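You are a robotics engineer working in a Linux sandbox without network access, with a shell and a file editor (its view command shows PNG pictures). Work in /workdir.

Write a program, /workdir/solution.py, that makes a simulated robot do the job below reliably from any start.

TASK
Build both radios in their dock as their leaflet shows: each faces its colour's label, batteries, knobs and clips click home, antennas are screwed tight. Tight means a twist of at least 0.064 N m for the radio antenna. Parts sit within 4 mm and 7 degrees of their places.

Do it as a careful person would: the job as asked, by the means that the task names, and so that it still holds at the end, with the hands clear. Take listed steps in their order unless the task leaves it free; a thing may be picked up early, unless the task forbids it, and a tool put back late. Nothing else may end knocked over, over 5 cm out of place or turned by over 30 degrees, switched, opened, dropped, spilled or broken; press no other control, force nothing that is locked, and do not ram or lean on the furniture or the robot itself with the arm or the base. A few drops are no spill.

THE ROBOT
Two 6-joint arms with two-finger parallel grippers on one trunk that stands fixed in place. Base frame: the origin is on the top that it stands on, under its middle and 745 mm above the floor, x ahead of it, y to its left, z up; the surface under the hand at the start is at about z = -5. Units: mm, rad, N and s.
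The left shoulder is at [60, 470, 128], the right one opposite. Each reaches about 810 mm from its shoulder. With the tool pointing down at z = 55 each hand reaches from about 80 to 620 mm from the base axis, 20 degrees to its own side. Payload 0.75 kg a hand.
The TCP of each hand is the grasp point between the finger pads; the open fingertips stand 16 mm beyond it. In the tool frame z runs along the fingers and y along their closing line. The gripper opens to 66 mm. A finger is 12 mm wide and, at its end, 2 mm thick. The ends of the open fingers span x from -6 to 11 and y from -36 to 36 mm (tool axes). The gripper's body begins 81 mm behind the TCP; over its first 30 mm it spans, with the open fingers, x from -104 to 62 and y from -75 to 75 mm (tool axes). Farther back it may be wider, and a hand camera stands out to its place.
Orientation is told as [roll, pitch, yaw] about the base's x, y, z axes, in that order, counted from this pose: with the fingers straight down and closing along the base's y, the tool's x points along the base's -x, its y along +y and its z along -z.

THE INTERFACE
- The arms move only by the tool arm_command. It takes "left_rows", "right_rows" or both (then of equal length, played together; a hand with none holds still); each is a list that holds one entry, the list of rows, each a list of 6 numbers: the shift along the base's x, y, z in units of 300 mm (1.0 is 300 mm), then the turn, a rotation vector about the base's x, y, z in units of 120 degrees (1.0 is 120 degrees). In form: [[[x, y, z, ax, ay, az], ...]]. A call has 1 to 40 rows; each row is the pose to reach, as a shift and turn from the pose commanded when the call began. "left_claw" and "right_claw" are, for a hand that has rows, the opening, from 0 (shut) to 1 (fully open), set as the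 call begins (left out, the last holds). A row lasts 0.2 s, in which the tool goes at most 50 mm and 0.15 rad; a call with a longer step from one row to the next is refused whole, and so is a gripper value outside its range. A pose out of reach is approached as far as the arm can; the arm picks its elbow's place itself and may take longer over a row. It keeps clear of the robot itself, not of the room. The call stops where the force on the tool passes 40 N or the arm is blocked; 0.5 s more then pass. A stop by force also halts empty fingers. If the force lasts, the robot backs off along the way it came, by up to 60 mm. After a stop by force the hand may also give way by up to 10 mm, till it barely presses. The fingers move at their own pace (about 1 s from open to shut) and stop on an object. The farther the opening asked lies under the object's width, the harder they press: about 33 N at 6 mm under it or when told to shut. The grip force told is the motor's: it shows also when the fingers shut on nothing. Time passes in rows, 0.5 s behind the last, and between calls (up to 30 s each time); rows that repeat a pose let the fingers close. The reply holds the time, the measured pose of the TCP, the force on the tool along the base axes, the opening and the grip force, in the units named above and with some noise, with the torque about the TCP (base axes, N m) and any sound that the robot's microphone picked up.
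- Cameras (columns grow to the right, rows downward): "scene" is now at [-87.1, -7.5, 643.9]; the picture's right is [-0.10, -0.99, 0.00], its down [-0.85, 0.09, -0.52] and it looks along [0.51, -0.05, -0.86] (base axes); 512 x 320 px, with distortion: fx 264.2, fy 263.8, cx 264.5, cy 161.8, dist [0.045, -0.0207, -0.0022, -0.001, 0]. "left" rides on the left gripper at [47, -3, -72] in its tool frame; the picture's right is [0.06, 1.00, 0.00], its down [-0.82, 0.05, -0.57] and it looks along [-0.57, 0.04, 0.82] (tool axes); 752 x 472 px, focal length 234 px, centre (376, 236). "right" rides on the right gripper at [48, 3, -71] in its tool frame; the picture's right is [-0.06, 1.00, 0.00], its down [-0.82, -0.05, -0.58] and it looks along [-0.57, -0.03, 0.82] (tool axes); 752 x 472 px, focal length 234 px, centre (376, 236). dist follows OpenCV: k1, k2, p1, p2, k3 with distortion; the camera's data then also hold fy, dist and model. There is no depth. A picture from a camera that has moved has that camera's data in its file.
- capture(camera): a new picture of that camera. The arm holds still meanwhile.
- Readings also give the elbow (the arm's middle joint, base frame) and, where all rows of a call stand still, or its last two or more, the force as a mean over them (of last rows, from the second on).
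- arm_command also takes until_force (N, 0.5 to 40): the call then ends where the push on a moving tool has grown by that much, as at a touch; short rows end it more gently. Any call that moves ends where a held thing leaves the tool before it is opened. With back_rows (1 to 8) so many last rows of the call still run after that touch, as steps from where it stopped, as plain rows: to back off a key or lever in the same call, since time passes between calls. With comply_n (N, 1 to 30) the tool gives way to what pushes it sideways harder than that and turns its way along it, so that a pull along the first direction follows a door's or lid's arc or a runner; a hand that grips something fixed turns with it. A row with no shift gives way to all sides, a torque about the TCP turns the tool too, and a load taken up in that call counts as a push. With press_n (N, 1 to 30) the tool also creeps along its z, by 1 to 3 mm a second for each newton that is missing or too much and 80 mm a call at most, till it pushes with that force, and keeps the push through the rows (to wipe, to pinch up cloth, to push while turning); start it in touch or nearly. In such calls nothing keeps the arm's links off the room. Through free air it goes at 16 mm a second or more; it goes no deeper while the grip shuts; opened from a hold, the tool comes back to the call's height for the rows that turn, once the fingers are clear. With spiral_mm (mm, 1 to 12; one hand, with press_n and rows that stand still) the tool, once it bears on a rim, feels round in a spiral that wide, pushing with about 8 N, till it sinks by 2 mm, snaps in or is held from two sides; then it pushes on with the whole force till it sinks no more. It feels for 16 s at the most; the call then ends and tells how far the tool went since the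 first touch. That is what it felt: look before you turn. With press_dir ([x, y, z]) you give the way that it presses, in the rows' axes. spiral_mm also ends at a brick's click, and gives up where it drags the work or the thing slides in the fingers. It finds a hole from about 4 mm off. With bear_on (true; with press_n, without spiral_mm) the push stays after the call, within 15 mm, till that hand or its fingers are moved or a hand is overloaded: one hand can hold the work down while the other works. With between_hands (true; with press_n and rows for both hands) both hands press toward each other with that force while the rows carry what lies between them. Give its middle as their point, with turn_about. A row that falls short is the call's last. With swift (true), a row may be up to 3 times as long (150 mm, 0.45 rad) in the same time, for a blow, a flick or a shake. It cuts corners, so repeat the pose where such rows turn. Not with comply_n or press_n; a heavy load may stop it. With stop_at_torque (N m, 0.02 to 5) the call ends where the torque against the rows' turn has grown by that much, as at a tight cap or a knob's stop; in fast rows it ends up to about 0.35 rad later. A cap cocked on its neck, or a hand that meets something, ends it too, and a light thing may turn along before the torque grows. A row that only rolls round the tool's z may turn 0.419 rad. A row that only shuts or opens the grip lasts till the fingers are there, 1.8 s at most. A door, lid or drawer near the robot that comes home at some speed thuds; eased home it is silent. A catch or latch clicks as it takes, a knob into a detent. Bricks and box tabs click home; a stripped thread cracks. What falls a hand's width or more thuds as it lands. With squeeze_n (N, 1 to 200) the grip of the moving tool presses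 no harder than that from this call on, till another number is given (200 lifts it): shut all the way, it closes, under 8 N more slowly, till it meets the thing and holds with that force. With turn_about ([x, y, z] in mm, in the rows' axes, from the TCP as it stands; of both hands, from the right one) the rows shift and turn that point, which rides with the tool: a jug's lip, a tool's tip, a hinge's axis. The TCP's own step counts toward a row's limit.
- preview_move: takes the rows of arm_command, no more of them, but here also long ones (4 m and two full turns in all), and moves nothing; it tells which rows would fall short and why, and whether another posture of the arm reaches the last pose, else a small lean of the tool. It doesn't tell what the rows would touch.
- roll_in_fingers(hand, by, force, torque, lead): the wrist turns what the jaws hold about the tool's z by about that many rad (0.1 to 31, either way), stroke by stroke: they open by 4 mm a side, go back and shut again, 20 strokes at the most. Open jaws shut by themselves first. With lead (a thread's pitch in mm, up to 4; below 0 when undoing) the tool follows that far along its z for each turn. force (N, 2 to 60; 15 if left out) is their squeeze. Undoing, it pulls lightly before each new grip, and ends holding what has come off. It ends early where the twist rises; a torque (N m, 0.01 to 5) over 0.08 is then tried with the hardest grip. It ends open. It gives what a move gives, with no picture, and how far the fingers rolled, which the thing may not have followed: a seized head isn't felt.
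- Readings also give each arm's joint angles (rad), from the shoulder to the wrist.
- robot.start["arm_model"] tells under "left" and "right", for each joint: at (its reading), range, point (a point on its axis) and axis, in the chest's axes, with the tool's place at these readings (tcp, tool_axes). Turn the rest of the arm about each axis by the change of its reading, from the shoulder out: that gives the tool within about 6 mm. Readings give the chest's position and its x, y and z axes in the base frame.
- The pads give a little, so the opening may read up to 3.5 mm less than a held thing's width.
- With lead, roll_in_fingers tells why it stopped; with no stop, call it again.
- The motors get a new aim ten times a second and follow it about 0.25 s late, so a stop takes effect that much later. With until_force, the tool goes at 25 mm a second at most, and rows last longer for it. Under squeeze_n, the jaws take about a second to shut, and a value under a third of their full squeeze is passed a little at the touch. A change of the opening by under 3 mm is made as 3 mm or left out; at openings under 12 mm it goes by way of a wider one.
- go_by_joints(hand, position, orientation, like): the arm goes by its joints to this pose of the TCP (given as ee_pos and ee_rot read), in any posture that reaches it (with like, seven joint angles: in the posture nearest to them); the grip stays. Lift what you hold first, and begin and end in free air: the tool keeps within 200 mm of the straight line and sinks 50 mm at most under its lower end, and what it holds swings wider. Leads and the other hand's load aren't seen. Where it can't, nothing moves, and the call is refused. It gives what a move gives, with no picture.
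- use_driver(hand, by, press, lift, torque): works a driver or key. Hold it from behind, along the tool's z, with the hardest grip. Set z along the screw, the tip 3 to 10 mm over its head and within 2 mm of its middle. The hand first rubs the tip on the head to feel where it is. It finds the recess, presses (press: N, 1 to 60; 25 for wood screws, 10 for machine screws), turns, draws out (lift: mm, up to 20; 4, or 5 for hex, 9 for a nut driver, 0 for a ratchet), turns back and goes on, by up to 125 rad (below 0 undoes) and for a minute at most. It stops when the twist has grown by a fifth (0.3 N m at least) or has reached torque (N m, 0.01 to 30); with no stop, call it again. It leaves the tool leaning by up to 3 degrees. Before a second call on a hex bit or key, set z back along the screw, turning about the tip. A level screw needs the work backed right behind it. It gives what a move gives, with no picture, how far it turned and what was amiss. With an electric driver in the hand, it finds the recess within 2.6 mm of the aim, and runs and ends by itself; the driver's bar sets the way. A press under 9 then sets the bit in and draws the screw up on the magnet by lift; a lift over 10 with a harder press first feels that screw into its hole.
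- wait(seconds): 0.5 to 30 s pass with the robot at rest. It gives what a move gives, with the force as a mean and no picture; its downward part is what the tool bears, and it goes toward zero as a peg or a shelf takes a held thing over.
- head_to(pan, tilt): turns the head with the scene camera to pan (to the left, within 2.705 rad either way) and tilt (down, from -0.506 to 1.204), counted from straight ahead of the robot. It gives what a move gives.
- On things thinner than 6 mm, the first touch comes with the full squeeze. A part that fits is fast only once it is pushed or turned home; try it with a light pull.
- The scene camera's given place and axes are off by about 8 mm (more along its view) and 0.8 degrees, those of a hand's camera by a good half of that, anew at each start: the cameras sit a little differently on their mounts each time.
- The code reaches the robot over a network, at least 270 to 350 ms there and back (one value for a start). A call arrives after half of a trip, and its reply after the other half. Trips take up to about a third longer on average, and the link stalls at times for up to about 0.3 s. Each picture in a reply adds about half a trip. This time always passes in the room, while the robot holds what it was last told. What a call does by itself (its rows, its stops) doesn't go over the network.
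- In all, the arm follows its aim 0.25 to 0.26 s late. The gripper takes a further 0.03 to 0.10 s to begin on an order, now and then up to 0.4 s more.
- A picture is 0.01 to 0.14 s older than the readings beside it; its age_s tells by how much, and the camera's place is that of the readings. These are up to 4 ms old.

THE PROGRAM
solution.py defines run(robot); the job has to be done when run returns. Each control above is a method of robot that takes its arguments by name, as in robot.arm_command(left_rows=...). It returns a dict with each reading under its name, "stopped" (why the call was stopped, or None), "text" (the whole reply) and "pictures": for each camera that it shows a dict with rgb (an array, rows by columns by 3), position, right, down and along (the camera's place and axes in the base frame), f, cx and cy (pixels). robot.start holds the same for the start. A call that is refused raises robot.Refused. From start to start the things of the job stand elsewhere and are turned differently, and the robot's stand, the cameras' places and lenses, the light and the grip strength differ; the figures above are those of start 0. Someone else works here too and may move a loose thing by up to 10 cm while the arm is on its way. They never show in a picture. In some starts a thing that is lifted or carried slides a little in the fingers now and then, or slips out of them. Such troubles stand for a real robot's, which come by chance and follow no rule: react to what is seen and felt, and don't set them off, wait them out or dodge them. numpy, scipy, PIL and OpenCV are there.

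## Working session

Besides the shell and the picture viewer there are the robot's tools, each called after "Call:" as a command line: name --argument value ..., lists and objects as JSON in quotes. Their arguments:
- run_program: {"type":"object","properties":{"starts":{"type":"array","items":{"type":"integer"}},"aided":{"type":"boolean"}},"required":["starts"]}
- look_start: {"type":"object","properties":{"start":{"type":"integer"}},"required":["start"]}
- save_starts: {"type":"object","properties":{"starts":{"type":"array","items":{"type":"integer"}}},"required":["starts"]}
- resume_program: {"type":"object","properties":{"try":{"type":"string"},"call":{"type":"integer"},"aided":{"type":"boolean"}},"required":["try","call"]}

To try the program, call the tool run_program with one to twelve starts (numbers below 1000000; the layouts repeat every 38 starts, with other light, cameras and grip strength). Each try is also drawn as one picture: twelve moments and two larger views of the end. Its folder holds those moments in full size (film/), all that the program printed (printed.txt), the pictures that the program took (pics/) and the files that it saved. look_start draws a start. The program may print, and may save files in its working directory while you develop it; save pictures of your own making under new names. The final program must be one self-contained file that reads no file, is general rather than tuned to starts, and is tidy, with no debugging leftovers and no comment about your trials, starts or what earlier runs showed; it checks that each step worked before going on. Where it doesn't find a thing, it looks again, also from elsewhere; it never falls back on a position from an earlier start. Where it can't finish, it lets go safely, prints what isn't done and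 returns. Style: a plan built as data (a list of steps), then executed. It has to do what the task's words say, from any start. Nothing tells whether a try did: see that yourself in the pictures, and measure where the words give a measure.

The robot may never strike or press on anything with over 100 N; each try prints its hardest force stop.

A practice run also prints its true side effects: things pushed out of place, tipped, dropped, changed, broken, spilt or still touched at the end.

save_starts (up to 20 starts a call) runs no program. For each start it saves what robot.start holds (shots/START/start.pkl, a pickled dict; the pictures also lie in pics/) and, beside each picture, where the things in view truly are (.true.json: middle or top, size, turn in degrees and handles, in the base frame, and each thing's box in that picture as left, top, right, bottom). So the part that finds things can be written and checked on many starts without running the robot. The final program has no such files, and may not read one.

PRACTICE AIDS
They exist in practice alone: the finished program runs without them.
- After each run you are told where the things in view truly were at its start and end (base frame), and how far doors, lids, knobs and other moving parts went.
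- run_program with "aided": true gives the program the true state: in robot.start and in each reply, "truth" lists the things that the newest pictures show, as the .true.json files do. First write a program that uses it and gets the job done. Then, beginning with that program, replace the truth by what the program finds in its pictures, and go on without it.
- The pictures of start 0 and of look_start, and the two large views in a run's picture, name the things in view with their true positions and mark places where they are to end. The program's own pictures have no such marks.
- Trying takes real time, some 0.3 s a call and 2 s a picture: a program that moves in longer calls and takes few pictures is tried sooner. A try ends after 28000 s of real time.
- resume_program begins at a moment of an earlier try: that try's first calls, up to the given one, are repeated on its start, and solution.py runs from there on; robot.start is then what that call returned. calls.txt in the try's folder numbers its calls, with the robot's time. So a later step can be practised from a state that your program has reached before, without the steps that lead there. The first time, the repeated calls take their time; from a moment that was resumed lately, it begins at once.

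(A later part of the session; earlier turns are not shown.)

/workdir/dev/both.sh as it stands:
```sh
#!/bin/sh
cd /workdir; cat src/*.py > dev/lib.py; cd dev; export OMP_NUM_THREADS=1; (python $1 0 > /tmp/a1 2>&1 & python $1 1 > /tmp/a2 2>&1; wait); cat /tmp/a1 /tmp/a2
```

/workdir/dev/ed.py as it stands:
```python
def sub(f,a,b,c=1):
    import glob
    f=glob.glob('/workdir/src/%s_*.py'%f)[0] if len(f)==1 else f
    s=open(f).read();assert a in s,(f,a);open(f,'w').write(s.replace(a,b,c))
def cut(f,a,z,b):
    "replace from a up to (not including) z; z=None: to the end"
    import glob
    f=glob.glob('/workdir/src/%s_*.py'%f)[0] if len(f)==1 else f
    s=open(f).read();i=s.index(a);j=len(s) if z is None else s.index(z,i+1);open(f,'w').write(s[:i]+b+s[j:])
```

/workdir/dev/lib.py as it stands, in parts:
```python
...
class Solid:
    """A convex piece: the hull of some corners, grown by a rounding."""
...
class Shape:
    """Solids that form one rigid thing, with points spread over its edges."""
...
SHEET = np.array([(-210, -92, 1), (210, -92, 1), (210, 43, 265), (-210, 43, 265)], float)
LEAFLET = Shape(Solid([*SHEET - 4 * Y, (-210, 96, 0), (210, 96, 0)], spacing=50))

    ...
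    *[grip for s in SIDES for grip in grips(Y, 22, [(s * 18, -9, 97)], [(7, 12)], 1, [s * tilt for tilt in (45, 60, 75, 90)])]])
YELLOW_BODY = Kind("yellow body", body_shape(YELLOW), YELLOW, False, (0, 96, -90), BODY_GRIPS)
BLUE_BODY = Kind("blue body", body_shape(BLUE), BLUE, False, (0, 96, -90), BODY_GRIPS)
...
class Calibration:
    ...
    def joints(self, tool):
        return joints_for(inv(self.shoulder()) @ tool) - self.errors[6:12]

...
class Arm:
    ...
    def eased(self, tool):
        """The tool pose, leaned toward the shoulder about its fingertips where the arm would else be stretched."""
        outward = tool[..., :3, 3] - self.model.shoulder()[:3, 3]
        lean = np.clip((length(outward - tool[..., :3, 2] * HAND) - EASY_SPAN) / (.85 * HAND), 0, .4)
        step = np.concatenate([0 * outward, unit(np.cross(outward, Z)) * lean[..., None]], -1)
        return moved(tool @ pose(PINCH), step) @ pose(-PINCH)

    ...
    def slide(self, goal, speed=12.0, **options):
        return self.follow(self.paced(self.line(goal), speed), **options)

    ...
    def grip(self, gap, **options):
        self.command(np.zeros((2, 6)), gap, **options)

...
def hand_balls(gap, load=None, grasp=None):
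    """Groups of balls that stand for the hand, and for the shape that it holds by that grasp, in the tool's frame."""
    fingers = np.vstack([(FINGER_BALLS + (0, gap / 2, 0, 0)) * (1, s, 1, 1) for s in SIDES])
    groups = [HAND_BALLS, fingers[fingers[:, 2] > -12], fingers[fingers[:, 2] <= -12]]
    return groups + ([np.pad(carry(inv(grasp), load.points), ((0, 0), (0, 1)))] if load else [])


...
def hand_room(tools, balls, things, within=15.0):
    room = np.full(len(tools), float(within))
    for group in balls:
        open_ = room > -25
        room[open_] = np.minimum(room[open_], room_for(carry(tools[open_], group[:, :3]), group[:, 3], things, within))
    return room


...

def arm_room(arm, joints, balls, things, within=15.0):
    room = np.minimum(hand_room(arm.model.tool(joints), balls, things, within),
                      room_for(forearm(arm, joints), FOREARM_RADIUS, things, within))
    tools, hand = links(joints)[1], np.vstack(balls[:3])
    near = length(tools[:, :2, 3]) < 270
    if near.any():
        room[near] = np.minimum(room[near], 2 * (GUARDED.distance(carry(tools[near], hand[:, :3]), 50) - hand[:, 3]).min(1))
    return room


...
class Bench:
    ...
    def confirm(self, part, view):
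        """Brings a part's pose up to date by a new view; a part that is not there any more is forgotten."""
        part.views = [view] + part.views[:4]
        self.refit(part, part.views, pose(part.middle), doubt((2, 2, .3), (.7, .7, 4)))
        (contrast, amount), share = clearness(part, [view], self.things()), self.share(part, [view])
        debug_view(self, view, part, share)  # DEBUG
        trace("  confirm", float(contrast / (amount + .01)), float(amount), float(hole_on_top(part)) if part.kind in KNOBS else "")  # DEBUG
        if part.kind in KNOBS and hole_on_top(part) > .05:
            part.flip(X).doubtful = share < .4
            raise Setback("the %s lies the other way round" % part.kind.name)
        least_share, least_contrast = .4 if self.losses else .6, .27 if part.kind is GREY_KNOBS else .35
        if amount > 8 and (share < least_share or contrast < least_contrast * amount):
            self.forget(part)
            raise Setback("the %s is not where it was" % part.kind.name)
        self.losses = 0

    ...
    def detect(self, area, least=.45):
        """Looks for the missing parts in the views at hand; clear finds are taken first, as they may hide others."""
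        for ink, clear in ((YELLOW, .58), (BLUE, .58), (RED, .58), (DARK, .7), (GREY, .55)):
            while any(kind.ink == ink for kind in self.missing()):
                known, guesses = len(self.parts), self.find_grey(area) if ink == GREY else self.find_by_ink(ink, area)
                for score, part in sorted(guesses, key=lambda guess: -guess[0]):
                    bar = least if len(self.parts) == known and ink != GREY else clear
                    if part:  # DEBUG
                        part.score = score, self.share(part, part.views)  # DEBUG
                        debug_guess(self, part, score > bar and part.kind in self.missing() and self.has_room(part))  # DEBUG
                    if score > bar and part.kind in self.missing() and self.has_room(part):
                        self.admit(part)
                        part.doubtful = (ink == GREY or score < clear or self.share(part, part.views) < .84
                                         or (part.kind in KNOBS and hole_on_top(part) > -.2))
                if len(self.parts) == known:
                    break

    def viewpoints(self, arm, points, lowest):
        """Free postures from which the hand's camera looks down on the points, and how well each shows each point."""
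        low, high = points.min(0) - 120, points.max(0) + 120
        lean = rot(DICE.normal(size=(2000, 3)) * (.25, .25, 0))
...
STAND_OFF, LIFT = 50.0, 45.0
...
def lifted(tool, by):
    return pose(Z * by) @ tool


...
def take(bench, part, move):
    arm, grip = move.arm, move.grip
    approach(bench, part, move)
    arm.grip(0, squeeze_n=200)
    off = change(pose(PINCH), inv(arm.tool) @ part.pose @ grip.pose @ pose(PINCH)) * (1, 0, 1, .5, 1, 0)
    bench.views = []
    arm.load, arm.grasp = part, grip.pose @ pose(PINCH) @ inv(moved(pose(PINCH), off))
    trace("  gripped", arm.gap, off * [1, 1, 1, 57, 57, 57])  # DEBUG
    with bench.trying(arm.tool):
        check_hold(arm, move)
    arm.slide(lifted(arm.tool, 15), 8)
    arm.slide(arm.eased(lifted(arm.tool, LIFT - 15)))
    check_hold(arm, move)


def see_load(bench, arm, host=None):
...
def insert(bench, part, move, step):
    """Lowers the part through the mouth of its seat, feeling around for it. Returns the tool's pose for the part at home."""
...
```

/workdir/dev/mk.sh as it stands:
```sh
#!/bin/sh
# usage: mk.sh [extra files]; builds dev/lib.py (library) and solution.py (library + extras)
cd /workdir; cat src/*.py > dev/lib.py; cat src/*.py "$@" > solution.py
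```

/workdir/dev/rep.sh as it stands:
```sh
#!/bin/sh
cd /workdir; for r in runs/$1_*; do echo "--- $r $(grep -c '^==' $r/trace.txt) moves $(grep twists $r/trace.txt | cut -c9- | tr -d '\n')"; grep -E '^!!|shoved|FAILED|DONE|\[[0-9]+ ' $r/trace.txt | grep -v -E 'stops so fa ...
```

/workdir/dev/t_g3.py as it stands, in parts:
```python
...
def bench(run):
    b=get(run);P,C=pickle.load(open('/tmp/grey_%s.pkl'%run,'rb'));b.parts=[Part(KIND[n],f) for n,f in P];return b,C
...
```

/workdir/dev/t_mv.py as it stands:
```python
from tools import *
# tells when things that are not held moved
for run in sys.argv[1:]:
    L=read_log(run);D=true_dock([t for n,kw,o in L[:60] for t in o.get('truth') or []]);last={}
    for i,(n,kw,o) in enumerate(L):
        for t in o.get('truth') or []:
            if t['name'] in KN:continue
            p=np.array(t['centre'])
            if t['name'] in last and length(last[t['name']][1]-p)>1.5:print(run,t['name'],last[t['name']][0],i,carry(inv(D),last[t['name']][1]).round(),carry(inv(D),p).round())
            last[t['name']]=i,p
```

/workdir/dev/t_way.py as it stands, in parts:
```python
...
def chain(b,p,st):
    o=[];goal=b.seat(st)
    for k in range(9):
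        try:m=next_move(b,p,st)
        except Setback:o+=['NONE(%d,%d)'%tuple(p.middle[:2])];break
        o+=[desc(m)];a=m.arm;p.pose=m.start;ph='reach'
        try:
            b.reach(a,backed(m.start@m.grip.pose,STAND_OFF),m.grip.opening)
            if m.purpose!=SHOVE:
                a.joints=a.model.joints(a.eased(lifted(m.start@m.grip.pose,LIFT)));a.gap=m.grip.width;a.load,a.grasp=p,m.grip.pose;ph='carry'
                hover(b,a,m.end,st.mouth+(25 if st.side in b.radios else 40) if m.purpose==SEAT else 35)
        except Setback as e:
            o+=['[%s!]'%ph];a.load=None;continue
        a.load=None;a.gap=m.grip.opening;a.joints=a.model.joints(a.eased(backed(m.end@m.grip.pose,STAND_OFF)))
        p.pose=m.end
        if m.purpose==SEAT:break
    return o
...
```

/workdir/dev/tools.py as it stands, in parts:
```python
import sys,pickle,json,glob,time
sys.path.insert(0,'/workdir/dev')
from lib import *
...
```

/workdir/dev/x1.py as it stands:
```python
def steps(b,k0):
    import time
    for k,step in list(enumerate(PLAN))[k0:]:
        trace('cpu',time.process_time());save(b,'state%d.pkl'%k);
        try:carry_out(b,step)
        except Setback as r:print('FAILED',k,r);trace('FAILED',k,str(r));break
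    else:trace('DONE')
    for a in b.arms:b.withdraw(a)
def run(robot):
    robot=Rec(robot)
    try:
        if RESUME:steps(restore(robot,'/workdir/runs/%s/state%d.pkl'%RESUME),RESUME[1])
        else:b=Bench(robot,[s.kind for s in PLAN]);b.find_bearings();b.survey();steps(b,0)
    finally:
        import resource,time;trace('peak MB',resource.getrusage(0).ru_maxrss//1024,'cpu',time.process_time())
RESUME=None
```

```bash
cd /workdir/dev; cat > /tmp/e.py <<'EOF'
import sys;sys.path.insert(0,'/workdir/dev')
from ed import *
sub('b','(0, 96, -90)','(0, 90, -96)',2)
sub('b','''LEAFLET = Shape(Solid([*SHEET - 4 * Y, (-210, 96, 0), (210, 96, 0)], spacing=50))''',
'''LEAFLET = Shape(Solid([*SHEET - 4 * Y, *SHEET + 3 * Y], spacing=50),
                Solid([*SHEET * (.7, 1, 1), (-147, 96, 0), (147, 96, 0)], spacing=50))''')
sub('g','''least_share, least_contrast = .4 if self.losses else .6,''','''least_share, least_contrast = max(.6 - .2 * self.losses, .3),''')
sub('i','''    arm.slide(lifted(arm.tool, 15), 8)
    arm.slide(arm.eased(lifted(arm.tool, LIFT - 15)))
''','''    arm.slide(lifted(arm.tool, 15), 8)
    clear = arm.eased(lifted(arm.tool, LIFT - 15))
    if hand_room(clear[None], hand_balls(arm.gap, part.shape, arm.grasp)[-1:], bench.leaflets)[0] > 0:
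        arm.slide(clear)
''')
sub('/workdir/dev/t_way.py',"a.joints=a.model.joints(a.eased(lifted(m.start@m.grip.pose,LIFT)));","T=a.eased(lifted(m.start@m.grip.pose,LIFT));ok=hand_room(T[None],hand_balls(0,p.shape,m.grip.pose)[-1:],b.leaflets)[0]>0;o+=[] if ok else ['low!'];a.joints=a.model.joints(T if ok else lifted(m.start@m.grip.pose,15));")
EOF
python /tmp/e.py; ALL=1 S="30 12 14 25" sh both.sh t_way.py; cat ../src/c_vision.py | sed -n 1,125p
```

```text
30 ye:L4low!L3L1 bl:R1 ba:L4R6L2 ba:R3R4R2 gr:L6L6L2 gr:R7R1 re:L2 re:R2 cl:L6L5 cl:R3R5 an:L1 an:R1 26s
14 ye:L3R3L1 bl:R3R3R1 ba:L5L2 ba:R3R2 gr:L6L1 gr:R7R5R1 re:L2 re:R3R2 cl:L5L3L5 cl:R3R5 an:L1 an:R1 26s
12 ye:L1 bl:R4R4R1 ba:L5L1 ba:R5R2 gr:R5R1 gr:R4R5R1 re:R3 re:R2 cl:L3L5 cl:R4R5 an:L1 an:R1 22s
25 ye:L1 bl:R2 ba:L4L4L2 ba:R6R4R2 gr:L8L1 gr:R3R5R1 re:L3L6L2 re:R2 cl:L3L5 cl:L3R4R5 an:L1 an:R1 26s


# ---------------------------------------------------------------- pictures and outlines

def camera_pose(picture):
    turn = np.stack([picture["right"], picture["down"], picture["along"]], 1)
    return pose(picture["position"], rot(rotvec(turn)))


def sample(image, pixels, smooth=True, outside=None):
    """The image's values at these pixels (an array of any shape whose last axis is column, row)."""
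    flat = pixels.reshape(-1, 2).astype(np.float32)
    rows = np.pad(flat, ((0, 1024 - len(flat) % 1024), (0, 0))).reshape(-1, 1024, 2)
    border = dict(borderMode=cv2.BORDER_REPLICATE) if outside is None else dict(borderValue=(outside,) * 4)
    values = cv2.remap(image, np.clip(rows, -9, 9999), None, int(smooth), **border)
    return values.reshape((-1,) + image.shape[2:])[:len(flat)].reshape(pixels.shape[:-1] + image.shape[2:])


class View:
    """A picture without distortion, and the pose of the camera that took it."""

    def __init__(self, picture, frame):
        self.rgb, self.f, self.pose = np.ascontiguousarray(picture["rgb"], np.uint8), picture["f"], frame
        self.centre = np.array([picture["cx"], picture["cy"]]) - .5
        if "dist" in picture:
            lens = np.array([[self.f, 0, self.centre[0]], [0, picture["fy"], self.centre[1]], [0, 0, 1]])
            plain = lens.copy()
            plain[1, 1] = self.f
            self.rgb = cv2.undistort(self.rgb, lens, np.array(picture["dist"], float), None, plain)
        self.blind, self.blurred = np.zeros(self.rgb.shape[:2], np.uint8), {}

    @property
    def eye(self):
        return self.pose[:3, 3]

    def project(self, points):
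        local = carry(inv(self.pose), points)
        return self.f * local[..., :2] / np.maximum(local[..., 2:], 1e-3) + self.centre

    def on_level(self, pixels, height):
        """Where the rays of these pixels meet the level plane at that height."""
        rays = np.c_[(pixels - self.centre) / self.f, np.ones(len(pixels))] @ self.pose[:3, :3].T
        return self.eye + rays * (height - self.eye[2]) / rays[:, 2:]

    def shows(self, points):
        return sample(self.blind, self.project(points), False, 1) == 0

    def cover(self, things, margin=0):
        """The mask of the pixels that the things take up, widened by a margin."""
        mask = np.zeros_like(self.blind)
        for thing in things:
            eye = carry(inv(thing.pose), self.eye)
            for solid in thing.shape.solids:
                points = carry(thing.pose, np.vstack([solid.corners, solid.outline(eye)[0]]))
                points = points[(points - self.eye) @ self.pose[:3, 2] > 5]
                if len(points) > 2:
                    corners = cv2.convexHull(np.round(self.project(points) * 4).astype(np.int32))
                    cv2.fillConvexPoly(mask, corners, 1, shift=2)
        return cv2.dilate(mask, np.ones((2 * margin + 1,) * 2, np.uint8))

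    def outline(self, thing, others=()):
        """The visible points of a thing's outline, the way out of it at each, their inks and their weights."""
        eye, solids = carry(inv(thing.pose), self.eye), thing.shape.solids
        rims = {k: solid.outline(eye) for k, solid in enumerate(solids) if solid.ink != NONE}
        owner = np.concatenate([np.full(len(rim[0]), k) for k, rim in rims.items()])
        points, out, spans = (np.concatenate(column) for column in zip(*rims.values()))
        points, out = carry(thing.pose, points), out @ thing.pose[:3, :3].T
        inks = np.array([solid.ink for solid in solids])[owner]
        is_print = np.array([np.ptp(solid.corners, axis=0).min() < .3 for solid in solids])[owner]
        beside, first, behind = points + out * np.where(is_print, 0, .3)[:, None], np.full(len(inks), np.inf), 0 * inks
        for other in dict.fromkeys([thing, *others]):
            for k, (near, ink, entry) in enumerate(other.meets(self.eye, beside)):
                closer = (entry < first[near]) & ((other is not thing) | (owner[near] != k))
                first[near[closer]], behind[near[closer]] = entry[closer], ink
        seen = self.shows(points) & (first > .998)
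        weight = np.minimum(spans * self.f / 3, 2) * np.where((behind == inks) & ~is_print, .2, 1)
        return points[seen], out[seen], inks[seen], weight[seen]

    def outlines(self, things, others=()):
        return [np.concatenate(column) for column in zip(*[self.outline(t, [*things, *others]) for t in things])]

    def contrast(self, pixels, out, inks, blur):
        """How well (-1 to 1) the picture, blurred by so many pixels, shows outline points at these pixels."""
        if blur not in self.blurred:
            self.blurred[blur] = cv2.GaussianBlur(self.rgb, (0, 0), blur * .6)
        normal, seen = unit((out @ self.pose[:3, :3])[:, :2]), sample(self.blind, pixels, False, 1) == 0
        if GREY in inks:  # neither darker nor lighter for sure, so only the direction of the edge counts
            right, down = normal.T
            return (sample(self.grain, pixels) * np.c_[right ** 2 - down ** 2, 2 * right * down]).sum(-1) * seen
        inner, outer = (sample(self.blurred[blur], pixels + s * blur * normal).astype(np.float32) for s in SIDES)
        drop = np.einsum("...ij,ij->...i", inner - outer, INKS[inks]) / ((inner + outer) @ INKS[LIGHT] / 2 + 15)
        return np.tanh(2.5 * drop) * seen

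    @cached_property
    def grain(self):
        """At each pixel, the cosine and the sine of twice the direction in which the tone changes sharply."""
        down, right = np.gradient(self.tone - cv2.GaussianBlur(self.tone, (0, 0), 2))
        return np.dstack([right ** 2 - down ** 2, 2 * right * down]) / (right ** 2 + down ** 2 + 4e-5)[..., None]

    @cached_property
    def tone(self):
        return np.log(cv2.GaussianBlur(self.rgb @ INKS[LIGHT], (0, 0), .7) + 15)

    @cached_property
    def white(self):
        """The colour of the bright ground."""
        return np.median(self.rgb[self.tone >= np.percentile(self.tone[self.blind == 0], 70)], 0).astype(np.float32)

    def edges(self, points, out, inks, reach):
        """The picture's edges across each outline point: how many pixels beyond it, and how clear (0 to 1)."""
        normal = unit((out @ self.pose[:3, :3])[:, :2])[:, None]
        steps = np.arange(-reach - 2, reach + 2.1, .5)
        pixels = self.project(points)[:, None] + normal * steps[:, None]
        colours = np.mean([sample(self.rgb, pixels + n * normal[..., ::-1] * (-1, 1)) for n in (-1, 0, 1)], 0, np.float32)
        fall, light = colours[:, 1:-5] - colours[:, 5:-1], colours @ INKS[LIGHT]
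        drop = (fall @ INKS[inks][..., None])[..., 0]
        drop[inks == GREY] = 1.5 * length(fall[inks == GREY])
        before, at, after = drop[:, :-2], drop[:, 1:-1], drop[:, 2:]
        peak = (at >= before) & (at > after) & (sample(self.blind, pixels[:, 4:-4], False, 1) == 0)
        offsets = steps[4:-4] + np.clip((before - after) / np.minimum(before - 2 * at + after, -1e-6), -1, 1) / 4
        glare = .9 * (light[:, 8:] - light[:, :-8]) / (light[:, 8:] + light[:, :-8] + 1)  # light spreads into dark
        return offsets + glare, peak * np.tanh(np.maximum(at / (light[:, 4:-4] + 15) - .04, 0) / .25)

    def gains(self, points, out, pivot):
        """By how many pixels each outline point moves outward with a step about the pivot."""
```

```bash
cd /workdir/dev; cat > /tmp/e.py <<'EOF'
import sys;sys.path.insert(0,'/workdir/dev')
from ed import *
sub('e','''def arm_room(arm, joints, balls, things, within=15.0):
''','''def arm_room(arm, joints, balls, things, within=15.0):
    """For each posture, how far the hand and the forearm stay from the things and from the arm's own base."""
    if len(joints) > 1000:
        return np.concatenate([arm_room(arm, half, balls, things, within) for half in np.array_split(joints, 2)])
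''')
sub('g','''                if len(self.parts) == known:
                    break

    def viewpoints''','''                if len(self.parts) == known:
                    break
            for view in self.views:
                view.blurred.clear()

    def viewpoints''')
EOF
python /tmp/e.py; sh both.sh t_mem.py; cd ..; sh dev/mk.sh dev/x_aid.py dev/x1.py; rm -f runs/034_*/state*.pkl
```

```text
imports [78, 78]
lib [90, 90]
bench [110, 110]
leaflets [192, 261]
detect [258, 292] 12
imports [78, 78]
lib [90, 90]
viewpoints [98, 111]
yellow body L1 [101, 110]
blue body R1 [105, 109]
battery L4L2 [106, 142]
battery L19shove[25. 21.]R4R4R2 [102, 142]
grey knob L4L6L1 [114, 138]
grey knob L7L6R2 [114, 138]
red knob L2 [114, 114]
red knob R9skew[-60.  58.]R3R6R2 [155, 183]
clip L3L5 [155, 155]
clip R2R3R5 [155, 155]
antenna L1 [155, 155]
antenna R1 [155, 155]
```

Call:
run_program --starts '[23,24,25,30,37,13,5,43]' --aided true

```text
start 23: the program ran to its end; ended at 1369 s after 624 calls; force stops 0; side effects: none; picture: runs/036_start23/film.png
truly, at the start (base frame, mm): yellow radio body middle [414.0, -89.0, 68.0], turned -74.0 degrees; blue radio body middle [175.0, -241.0, 68.0], turned 109.0 degrees; battery pack middle [315.0, 281.0, 17.0], turned -87.0 degrees; grey channel knob middle [230.0, 206.0, 17.0], turned -177.0 degrees; red volume knob middle [316.0, 180.0, 18.0], turned -110.0 degrees; belt clip middle [286.0, 375.0, 12.0], turned 45.0 degrees; radio antenna middle [380.0, 345.0, 52.0], turned -93.0 degrees; battery pack middle [412.0, 41.0, 17.0], turned 94.0 degrees; grey channel knob middle [337.0, -199.0, 17.0], turned 90.0 degrees; red volume knob middle [272.0, -174.0, 18.0], turned 92.0 degrees; belt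 clip middle [389.0, -29.0, 13.0], turned 154.0 degrees; radio antenna middle [342.0, -344.0, 52.0], turned -93.0 degrees; twin radio dock middle [291.0, 4.0, 30.0], turned -93.0 degrees; white parts board middle [301.0, 4.0, 35.0], turned -93.0 degrees; radio leaflet middle [569.0, -256.0, 132.0], turned -98.0 degrees; sauce pump leaflet middle [617.0, 212.0, 132.0], turned -93.0 degrees
truly, at the end (base frame, mm): yellow radio body middle [294.0, 54.0, 88.0], turned -95.0 degrees; blue radio body middle [288.0, -46.0, 88.0], turned -95.0 degrees; battery pack middle [299.0, -47.0, 94.0], turned -95.0 degrees; grey channel knob middle [284.0, 54.0, 151.0], turned 163.0 degrees; red volume knob middle [283.0, 35.0, 148.0], turned 159.0 degrees; belt clip middle [307.0, 53.0, 113.0], turned -95.0 degrees; radio antenna middle [286.0, 74.0, 182.0], turned -81.0 degrees; battery pack middle [304.0, 53.0, 94.0], turned -94.0 degrees; grey channel knob middle [279.0, -46.0, 151.0], turned -37.0 degrees; red volume knob middle [277.0, -65.0, 148.0], turned -45.0 degrees; belt clip middle [301.0, -47.0, 113.0], turned -95.0 degrees; radio antenna middle [281.0, -26.0, 182.0], turned 40.0 degrees; radio leaflet middle [569.0, -256.0, 132.0], turned -98.0 degrees

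start 24: the program ran to its end; ended at 2665 s after 928 calls; force stops 0; side effects: none; picture: runs/036_start24/film.png
truly, at the start (base frame, mm): yellow radio body middle [340.0, 130.0, 64.0], turned -82.0 degrees; blue radio body middle [338.0, -280.0, 64.0], turned 73.0 degrees; battery pack middle [213.0, 23.0, 13.0], turned -38.0 degrees; grey channel knob middle [443.0, -57.0, 12.0], turned -9.0 degrees; red volume knob middle [427.0, 298.0, 13.0], turned 51.0 degrees; belt clip middle [279.0, 196.0, 8.0], turned -179.0 degrees; radio antenna middle [408.0, 268.0, 47.0], turned -94.0 degrees; battery pack middle [427.0, -296.0, 13.0], turned 63.0 degrees; grey channel knob middle [177.0, -362.0, 2.0], turned -180.0 degrees; red volume knob middle [267.0, -444.0, 13.0], turned 51.0 degrees; belt clip middle [202.0, -177.0, 2.0], turned -114.0 degrees; radio antenna middle [365.0, -421.0, 47.0], turned -94.0 degrees; twin radio dock middle [317.0, -72.0, 26.0], turned -94.0 degrees; white parts board middle [327.0, -73.0, 31.0], turned -94.0 degrees; sauce pump leaflet middle [644.0, 133.0, 128.0], turned -94.0 degrees; radio leaflet middle [601.0, -324.0, 128.0], turned -94.0 degrees
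truly, at the end (base frame, mm): yellow radio body middle [320.0, -23.0, 84.0], turned -94.0 degrees; blue radio body middle [313.0, -121.0, 84.0], turned -94.0 degrees; battery pack middle [330.0, -23.0, 90.0], turned -94.0 degrees; grey channel knob middle [311.0, -23.0, 146.0], turned -109.0 degrees; red volume knob middle [309.0, -42.0, 144.0], turned -120.0 degrees; belt clip middle [269.0, -394.0, 46.0], turned -93.0 degrees; radio antenna middle [408.0, 268.0, 47.0], turned -94.0 degrees; battery pack middle [323.0, -122.0, 90.0], turned -94.0 degrees; grey channel knob middle [304.0, -122.0, 146.0], turned 154.0 degrees; red volume knob middle [303.0, -140.0, 144.0], turned 65.0 degrees; belt clip middle [114.0, -122.0, -2.0], turned -145.0 degrees; radio antenna middle [365.0, -421.0, 47.0], turned -94.0 degrees; radio leaflet middle [601.0, -324.0, 128.0], turned -94.0 degrees
FAILED 8 the clip could not be turned the right way

start 25: the program ran to its end; ended at 1694 s after 706 calls; force stops 1, the hardest at 62 N; side effects: none; picture: runs/036_start25/film.png
truly, at the start (base frame, mm): yellow radio body middle [189.0, 207.0, 62.0], turned 41.0 degrees; blue radio body middle [162.0, -337.0, 58.0], turned 130.0 degrees; battery pack middle [356.0, 183.0, 9.0], turned 109.0 degrees; grey channel knob middle [121.0, -115.0, 0.0], turned -157.0 degrees; red volume knob middle [79.0, 237.0, 0.0], turned 92.0 degrees; belt clip middle [319.0, 246.0, 6.0], turned -6.0 degrees; radio antenna middle [259.0, 349.0, 45.0], turned -81.0 degrees; battery pack middle [358.0, 49.0, 11.0], turned -45.0 degrees; grey channel knob middle [130.0, 107.0, 10.0], turned 177.0 degrees; red volume knob middle [288.0, -367.0, 11.0], turned 50.0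 degrees; belt clip middle [344.0, -41.0, 6.0], turned 174.0 degrees; radio antenna middle [368.0, -332.0, 45.0], turned -81.0 degrees; twin radio dock middle [244.0, -3.0, 24.0], turned -81.0 degrees; white parts board middle [254.0, -1.0, 29.0], turned -81.0 degrees; sauce pump leaflet middle [518.0, 269.0, 125.0], turned -81.0 degrees; radio leaflet middle [569.0, -221.0, 125.0], turned -74.0 degrees
truly, at the end (base frame, mm): yellow radio body middle [236.0, 46.0, 82.0], turned -83.0 degrees; blue radio body middle [252.0, -52.0, 82.0], turned -83.0 degrees; battery pack middle [247.0, 48.0, 88.0], turned -83.0 degrees; grey channel knob middle [243.0, -54.0, 144.0], turned -34.0 degrees; red volume knob middle [230.0, 26.0, 141.0], turned 50.0 degrees; belt clip middle [249.0, 48.0, 106.0], turned -82.0 degrees; radio antenna middle [225.0, 64.0, 175.0], turned 81.0 degrees; battery pack middle [263.0, -51.0, 88.0], turned -83.0 degrees; grey channel knob middle [228.0, 44.0, 144.0], turned -16.0 degrees; red volume knob middle [246.0, -72.0, 141.0], turned 34.0 degrees; belt clip middle [265.0, -50.0, 106.0], turned -83.0 degrees; radio antenna middle [241.0, -34.0, 175.0], turned -69.0 degrees; sauce pump leaflet middle [518.0, 269.0, 125.0], turned -81.0 degrees; radio leaflet middle [569.0, -221.0, 125.0], turned -74.0 degrees

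start 30: the program ran to its end; ended at 1318 s after 586 calls; force stops 0; side effects: none; picture: runs/036_start30/film.png
truly, at the start (base frame, mm): yellow radio body middle [488.0, -9.0, 16.0], turned 36.0 degrees; blue radio body middle [195.0, -108.0, 62.0], turned -2.0 degrees; battery pack middle [418.0, 254.0, 10.0], turned -127.0 degrees; grey channel knob middle [410.0, -6.0, 11.0], turned 67.0 degrees; red volume knob middle [399.0, 172.0, 12.0], turned 151.0 degrees; belt clip middle [412.0, 356.0, 3.0], turned -47.0 degrees; radio antenna middle [347.0, 337.0, 46.0], turned -86.0 degrees; battery pack middle [231.0, -380.0, 11.0], turned -65.0 degrees; grey channel knob middle [354.0, -321.0, 11.0], turned -16.0 degrees; red volume knob middle [204.0, 49.0, 12.0], turned -55.0 degrees; belt clip middle [247.0, -178.0, 7.0], turned 82.0 degrees; radio antenna middle [390.0, -352.0, 46.0], turned -86.0 degrees; twin radio dock middle [299.0, -12.0, 24.0], turned -86.0 degrees; white parts board middle [309.0, -11.0, 29.0], turned -86.0 degrees; radio leaflet middle [573.0, -235.0, 126.0], turned -82.0 degrees; sauce pump leaflet middle [598.0, 232.0, 126.0], turned -86.0 degrees
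truly, at the end (base frame, mm): yellow radio body middle [296.0, 38.0, 82.0], turned -89.0 degrees; blue radio body middle [302.0, -62.0, 82.0], turned -89.0 degrees; battery pack middle [306.0, 38.0, 88.0], turned -88.0 degrees; grey channel knob middle [287.0, 37.0, 145.0], turned -88.0 degrees; red volume knob middle [287.0, 18.0, 142.0], turned 28.0 degrees; belt clip middle [309.0, 38.0, 107.0], turned -88.0 degrees; radio antenna middle [286.0, 57.0, 176.0], turned -41.0 degrees; battery pack middle [312.0, -62.0, 89.0], turned -89.0 degrees; grey channel knob middle [293.0, -63.0, 145.0], turned -147.0 degrees; red volume knob middle [293.0, -82.0, 142.0], turned 65.0 degrees; belt clip middle [315.0, -62.0, 107.0], turned -89.0 degrees; radio antenna middle [292.0, -43.0, 176.0], turned 122.0 degrees; radio leaflet middle [569.0, -236.0, 126.0], turned -81.0 degrees

start 37: the program ran to its end; ended at 1754 s after 756 calls; force stops 0; side effects: none; picture: runs/036_start37/film.png
truly, at the start (base frame, mm): yellow radio body middle [110.0, 69.0, 63.0], turned -133.0 degrees; blue radio body middle [83.0, -57.0, 63.0], turned -86.0 degrees; battery pack middle [173.0, 260.0, 12.0], turned -158.0 degrees; grey channel knob middle [220.0, 253.0, 11.0], turned 95.0 degrees; red volume knob middle [368.0, 201.0, 13.0], turned -78.0 degrees; belt clip middle [318.0, 230.0, 17.0], turned 74.0 degrees; radio antenna middle [349.0, 328.0, 47.0], turned -103.0 degrees; battery pack middle [174.0, -196.0, 12.0], turned -4.0 degrees; grey channel knob middle [353.0, 43.0, 6.0], turned -18.0 degrees; red volume knob middle [167.0, -243.0, 13.0], turned 128.0 degrees; belt clip middle [233.0, -354.0, 8.0], turned 162.0 degrees; radio antenna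 middle [191.0, -344.0, 47.0], turned -103.0 degrees; radio leaflet middle [425.0, -260.0, 127.0], turned -101.0 degrees; sauce pump leaflet middle [558.0, 155.0, 127.0], turned -103.0 degrees; yellow plug middle [785.0, -559.0, 1.0], turned -13.0 degrees
truly, at the end (base frame, mm): yellow radio body middle [213.0, 56.0, 83.0], turned -105.0 degrees; blue radio body middle [190.0, -41.0, 83.0], turned -105.0 degrees; battery pack middle [223.0, 54.0, 89.0], turned -105.0 degrees; grey channel knob middle [204.0, 57.0, 145.0], turned -96.0 degrees; red volume knob middle [199.0, 40.0, 143.0], turned -126.0 degrees; belt clip middle [225.0, 53.0, 108.0], turned -104.0 degrees; radio antenna middle [209.0, 77.0, 177.0], turned -47.0 degrees; battery pack middle [200.0, -44.0, 89.0], turned -105.0 degrees; grey channel knob middle [181.0, -40.0, 145.0], turned 168.0 degrees; red volume knob middle [176.0, -58.0, 143.0], turned -82.0 degrees; belt clip middle [203.0, -45.0, 108.0], turned -106.0 degrees; radio antenna middle [186.0, -20.0, 177.0], turned 18.0 degrees; radio leaflet middle [425.0, -260.0, 127.0], turned -101.0 degrees

start 13: the program ran to its end; ended at 1623 s after 677 calls; force stops 0; side effects: none; picture: runs/036_start13/film.png
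truly, at the start (base frame, mm): yellow radio body middle [301.0, 148.0, 66.0], turned 74.0 degrees; blue radio body middle [234.0, -210.0, 66.0], turned -71.0 degrees; battery pack middle [190.0, 138.0, 15.0], turned 169.0 degrees; grey channel knob middle [314.0, 19.0, 15.0], turned -65.0 degrees; red volume knob middle [289.0, 264.0, 16.0], turned 148.0 degrees; belt clip middle [303.0, 322.0, 7.0], turned -17.0 degrees; radio antenna middle [226.0, 342.0, 50.0], turned -77.0 degrees; battery pack middle [337.0, -28.0, 15.0], turned -8.0 degrees; grey channel knob middle [412.0, -95.0, 8.0], turned 14.0 degrees; red volume knob middle [178.0, -338.0, 5.0], turned 115.0 degrees; belt clip middle [313.0, -274.0, 11.0], turned -38.0 degrees; radio antenna middle [383.0, -330.0, 50.0], turned -77.0 degrees; twin radio dock middle [236.0, -10.0, 28.0], turned -77.0 degrees; white parts board middle [246.0, -7.0, 33.0], turned -77.0 degrees; sauce pump leaflet middle [490.0, 281.0, 130.0], turned -77.0 degrees; radio leaflet middle [581.0, -191.0, 130.0], turned -78.0 degrees
truly, at the end (base frame, mm): yellow radio body middle [223.0, 37.0, 86.0], turned -77.0 degrees; blue radio body middle [246.0, -59.0, 86.0], turned -77.0 degrees; battery pack middle [234.0, 40.0, 92.0], turned -77.0 degrees; grey channel knob middle [313.0, 19.0, 15.0], turned -64.0 degrees; red volume knob middle [289.0, 263.0, 16.0], turned 148.0 degrees; belt clip middle [302.0, 322.0, 7.0], turned -17.0 degrees; radio antenna middle [225.0, 342.0, 50.0], turned -77.0 degrees; battery pack middle [268.0, 152.0, 46.0], turned 74.0 degrees; grey channel knob middle [412.0, -95.0, 8.0], turned 14.0 degrees; red volume knob middle [178.0, -338.0, 5.0], turned 115.0 degrees; belt clip middle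 [313.0, -274.0, 11.0], turned -38.0 degrees; radio antenna middle [382.0, -330.0, 50.0], turned -77.0 degrees; sauce pump leaflet middle [490.0, 281.0, 130.0], turned -77.0 degrees
FAILED 3 the battery does not go into its place

start 5: the program ran to its end; ended at 1449 s after 669 calls; force stops 0; side effects: none; picture: runs/036_start5/film.png
truly, at the start (base frame, mm): yellow radio body middle [437.0, 197.0, 62.0], turned -18.0 degrees; blue radio body middle [361.0, -205.0, 62.0], turned 43.0 degrees; battery pack middle [400.0, -39.0, 11.0], turned -42.0 degrees; grey channel knob middle [431.0, 271.0, 10.0], turned 45.0 degrees; red volume knob middle [190.0, 152.0, 0.0], turned -94.0 degrees; belt clip middle [416.0, 80.0, 7.0], turned 33.0 degrees; radio antenna middle [404.0, 329.0, 46.0], turned -97.0 degrees; battery pack middle [347.0, -315.0, 42.0], turned 40.0 degrees; grey channel knob middle [156.0, -344.0, 10.0], turned -26.0 degrees; red volume knob middle [385.0, 9.0, 12.0], turned -61.0 degrees; belt clip middle [270.0, -362.0, 7.0], turned 111.0 degrees; radio antenna middle [321.0, -356.0, 46.0], turned -97.0 degrees; radio leaflet middle [549.0, -313.0, 126.0], turned -93.0 degrees; sauce pump leaflet middle [632.0, 180.0, 126.0], turned -97.0 degrees
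truly, at the end (base frame, mm): yellow radio body middle [299.0, 45.0, 82.0], turned -99.0 degrees; blue radio body middle [287.0, -55.0, 82.0], turned -99.0 degrees; battery pack middle [311.0, 43.0, 88.0], turned -99.0 degrees; grey channel knob middle [290.0, 46.0, 144.0], turned -143.0 degrees; red volume knob middle [287.0, 27.0, 142.0], turned -55.0 degrees; belt clip middle [312.0, 43.0, 107.0], turned -100.0 degrees; radio antenna middle [293.0, 65.0, 176.0], turned 5.0 degrees; battery pack middle [298.0, -56.0, 88.0], turned -100.0 degrees; grey channel knob middle [278.0, -54.0, 144.0], turned -56.0 degrees; red volume knob middle [275.0, -73.0, 142.0], turned -111.0 degrees; belt clip middle [300.0, -57.0, 107.0], turned -98.0 degrees; radio antenna middle [281.0, -35.0, 176.0], turned -173.0 degrees; radio leaflet middle [549.0, -313.0, 126.0], turned -93.0 degrees

start 43: the program ran to its end; ended at 1627 s after 717 calls; force stops 0; side effects: none; picture: runs/036_start43/film.png
truly, at the start (base frame, mm): yellow radio body middle [437.0, 197.0, 69.0], turned -18.0 degrees; blue radio body middle [361.0, -205.0, 69.0], turned 43.0 degrees; battery pack middle [400.0, -39.0, 18.0], turned -42.0 degrees; grey channel knob middle [431.0, 271.0, 17.0], turned 45.0 degrees; red volume knob middle [190.0, 152.0, 7.0], turned -94.0 degrees; belt clip middle [416.0, 80.0, 14.0], turned 33.0 degrees; radio antenna middle [404.0, 329.0, 53.0], turned -97.0 degrees; battery pack middle [347.0, -315.0, 49.0], turned 40.0 degrees; grey channel knob middle [156.0, -344.0, 17.0], turned -26.0 degrees; red volume knob middle [385.0, 9.0, 19.0], turned -61.0 degrees; belt clip middle [270.0, -362.0, 14.0], turned 111.0 degrees; radio antenna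 middle [321.0, -356.0, 53.0], turned -97.0 degrees; twin radio dock middle [293.0, -5.0, 31.0], turned -97.0 degrees; white parts board middle [303.0, -6.0, 36.0], turned -97.0 degrees; sauce pump leaflet middle [632.0, 181.0, 133.0], turned -97.0 degrees; radio leaflet middle [549.0, -313.0, 133.0], turned -93.0 degrees
truly, at the end (base frame, mm): yellow radio body middle [299.0, 45.0, 89.0], turned -99.0 degrees; blue radio body middle [287.0, -54.0, 89.0], turned -99.0 degrees; battery pack middle [311.0, 43.0, 95.0], turned -99.0 degrees; grey channel knob middle [290.0, 45.0, 151.0], turned -1.0 degrees; red volume knob middle [287.0, 27.0, 149.0], turned 21.0 degrees; belt clip middle [312.0, 43.0, 114.0], turned -99.0 degrees; radio antenna middle [293.0, 65.0, 183.0], turned -37.0 degrees; battery pack middle [297.0, -56.0, 95.0], turned -99.0 degrees; grey channel knob middle [278.0, -54.0, 151.0], turned 54.0 degrees; red volume knob middle [275.0, -72.0, 149.0], turned -136.0 degrees; belt clip middle [300.0, -56.0, 114.0], turned -99.0 degrees; radio antenna middle [281.0, -34.0, 183.0], turned 52.0 degrees; radio leaflet middle [549.0, -313.0, 133.0], turned -93.0 degrees
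```

```bash
cd /workdir && sh dev/rep.sh 036 2>&1 | head -150; ls; ls dev; wc -l src/*
```

```text
--- runs/036_start13 14 moves 
!! the battery is not where it was
!! the battery is not where it was
!! the battery is not where it was
!! the battery is not where it was
!! the battery is not where it was
!! the battery is not where it was
!! the battery does not go into its place
!! the battery does not go into its place
FAILED 3 the battery does not go into its place
--- runs/036_start23 23 moves  (15.9 14.4 17.2) (11.8 14.7 16.4)
DONE
--- runs/036_start24 39 moves 
FAILED 8 the clip could not be turned the right way
--- runs/036_start25 30 moves  (2.9 5.9 0.9) (17 12.8 5) (12.7 15.2 14.4)
  [69 arm_command] stopped in row 17 (right hand): the force on the tool passed its limit at 62 N (the reading
!! no free way for the right arm
!! the grey knob is not where it was
!! the grey knob is not where it was
!! the grey knob lies the other way round
DONE
--- runs/036_start30 23 moves  (15 8.9 12) (12.4 12.3 14.9)
!! the antenna is not where it was
DONE
--- runs/036_start37 23 moves  (1.8 13.9 4.2) (16.7 16.4 10.1) (14.5 14.3 15.3)
!! the red knob is not where it was
!! there is no way to take the clip
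DONE
--- runs/036_start43 26 moves  (11.6 20.3 18.1) (13.9 13.1 18.1)
!! the grey knob is not where it was
!! the grey knob did not click home
!! the antenna is not where it was
DONE
--- runs/036_start5 25 moves  (18 17.7 12.8) (16.8 16.9 22.4)
!! the red knob is not where it was
DONE
036_start30 radio leaflet 53 54 [240. 260. 122.] [241. 256. 122.]
dev
pics
runs
shots
solution.py
src
start0
both.sh
cal0.py
cal2.pkl
cal22.pkl
cal4.pkl
calib.pkl
clean.sh
crops.py
ed.py
fing0.py
kin0.py
lib.py
lib0.py
mk.sh
mk0.sh
model0.py
mont.py
plot.py
rep.sh
rep2.sh
rs.sh
t_14.py
t_21.py
t_29.py
t_30.py
t_a.py
t_ant.py
t_cmd.py
t_conf.py
t_d18.py
t_det.py
t_early.py
t_fit.py
t_fv.py
t_fw.py
t_g.py
t_g2.py
t_g3.py
t_g4.py
t_g5.py
t_g6.py
t_g7.py
t_gc.py
t_gc2.py
t_inhand.py
t_ins.py
t_k.py
t_l.py
t_l2.py
t_lay.py
t_m.py
t_mem.py
t_mkb.py
t_mv.py
t_n.py
t_n2.py
t_o.py
t_p.py
t_plan.py
t_q.py
t_r.py
t_rec.py
t_ref.py
t_sag.py
t_self.py
t_slip.py
t_slip2.py
t_v.py
t_w.py
t_way.py
tab.py
tools.py
top.py
vis0.py
vs.py
x1.py
x2.py
x_aid.py
x_drop.py
x_guard.py
x_survey.py
   203 src/a_geometry.py
   131 src/b_shapes.py
   214 src/c_vision.py
   234 src/d_arm.py
   149 src/e_room.py
   245 src/f_finding.py
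   343 src/g_bench.py
   163 src/h_planning.py
   245 src/i_skills.py
   104 src/j_job.py
  2031 total
```

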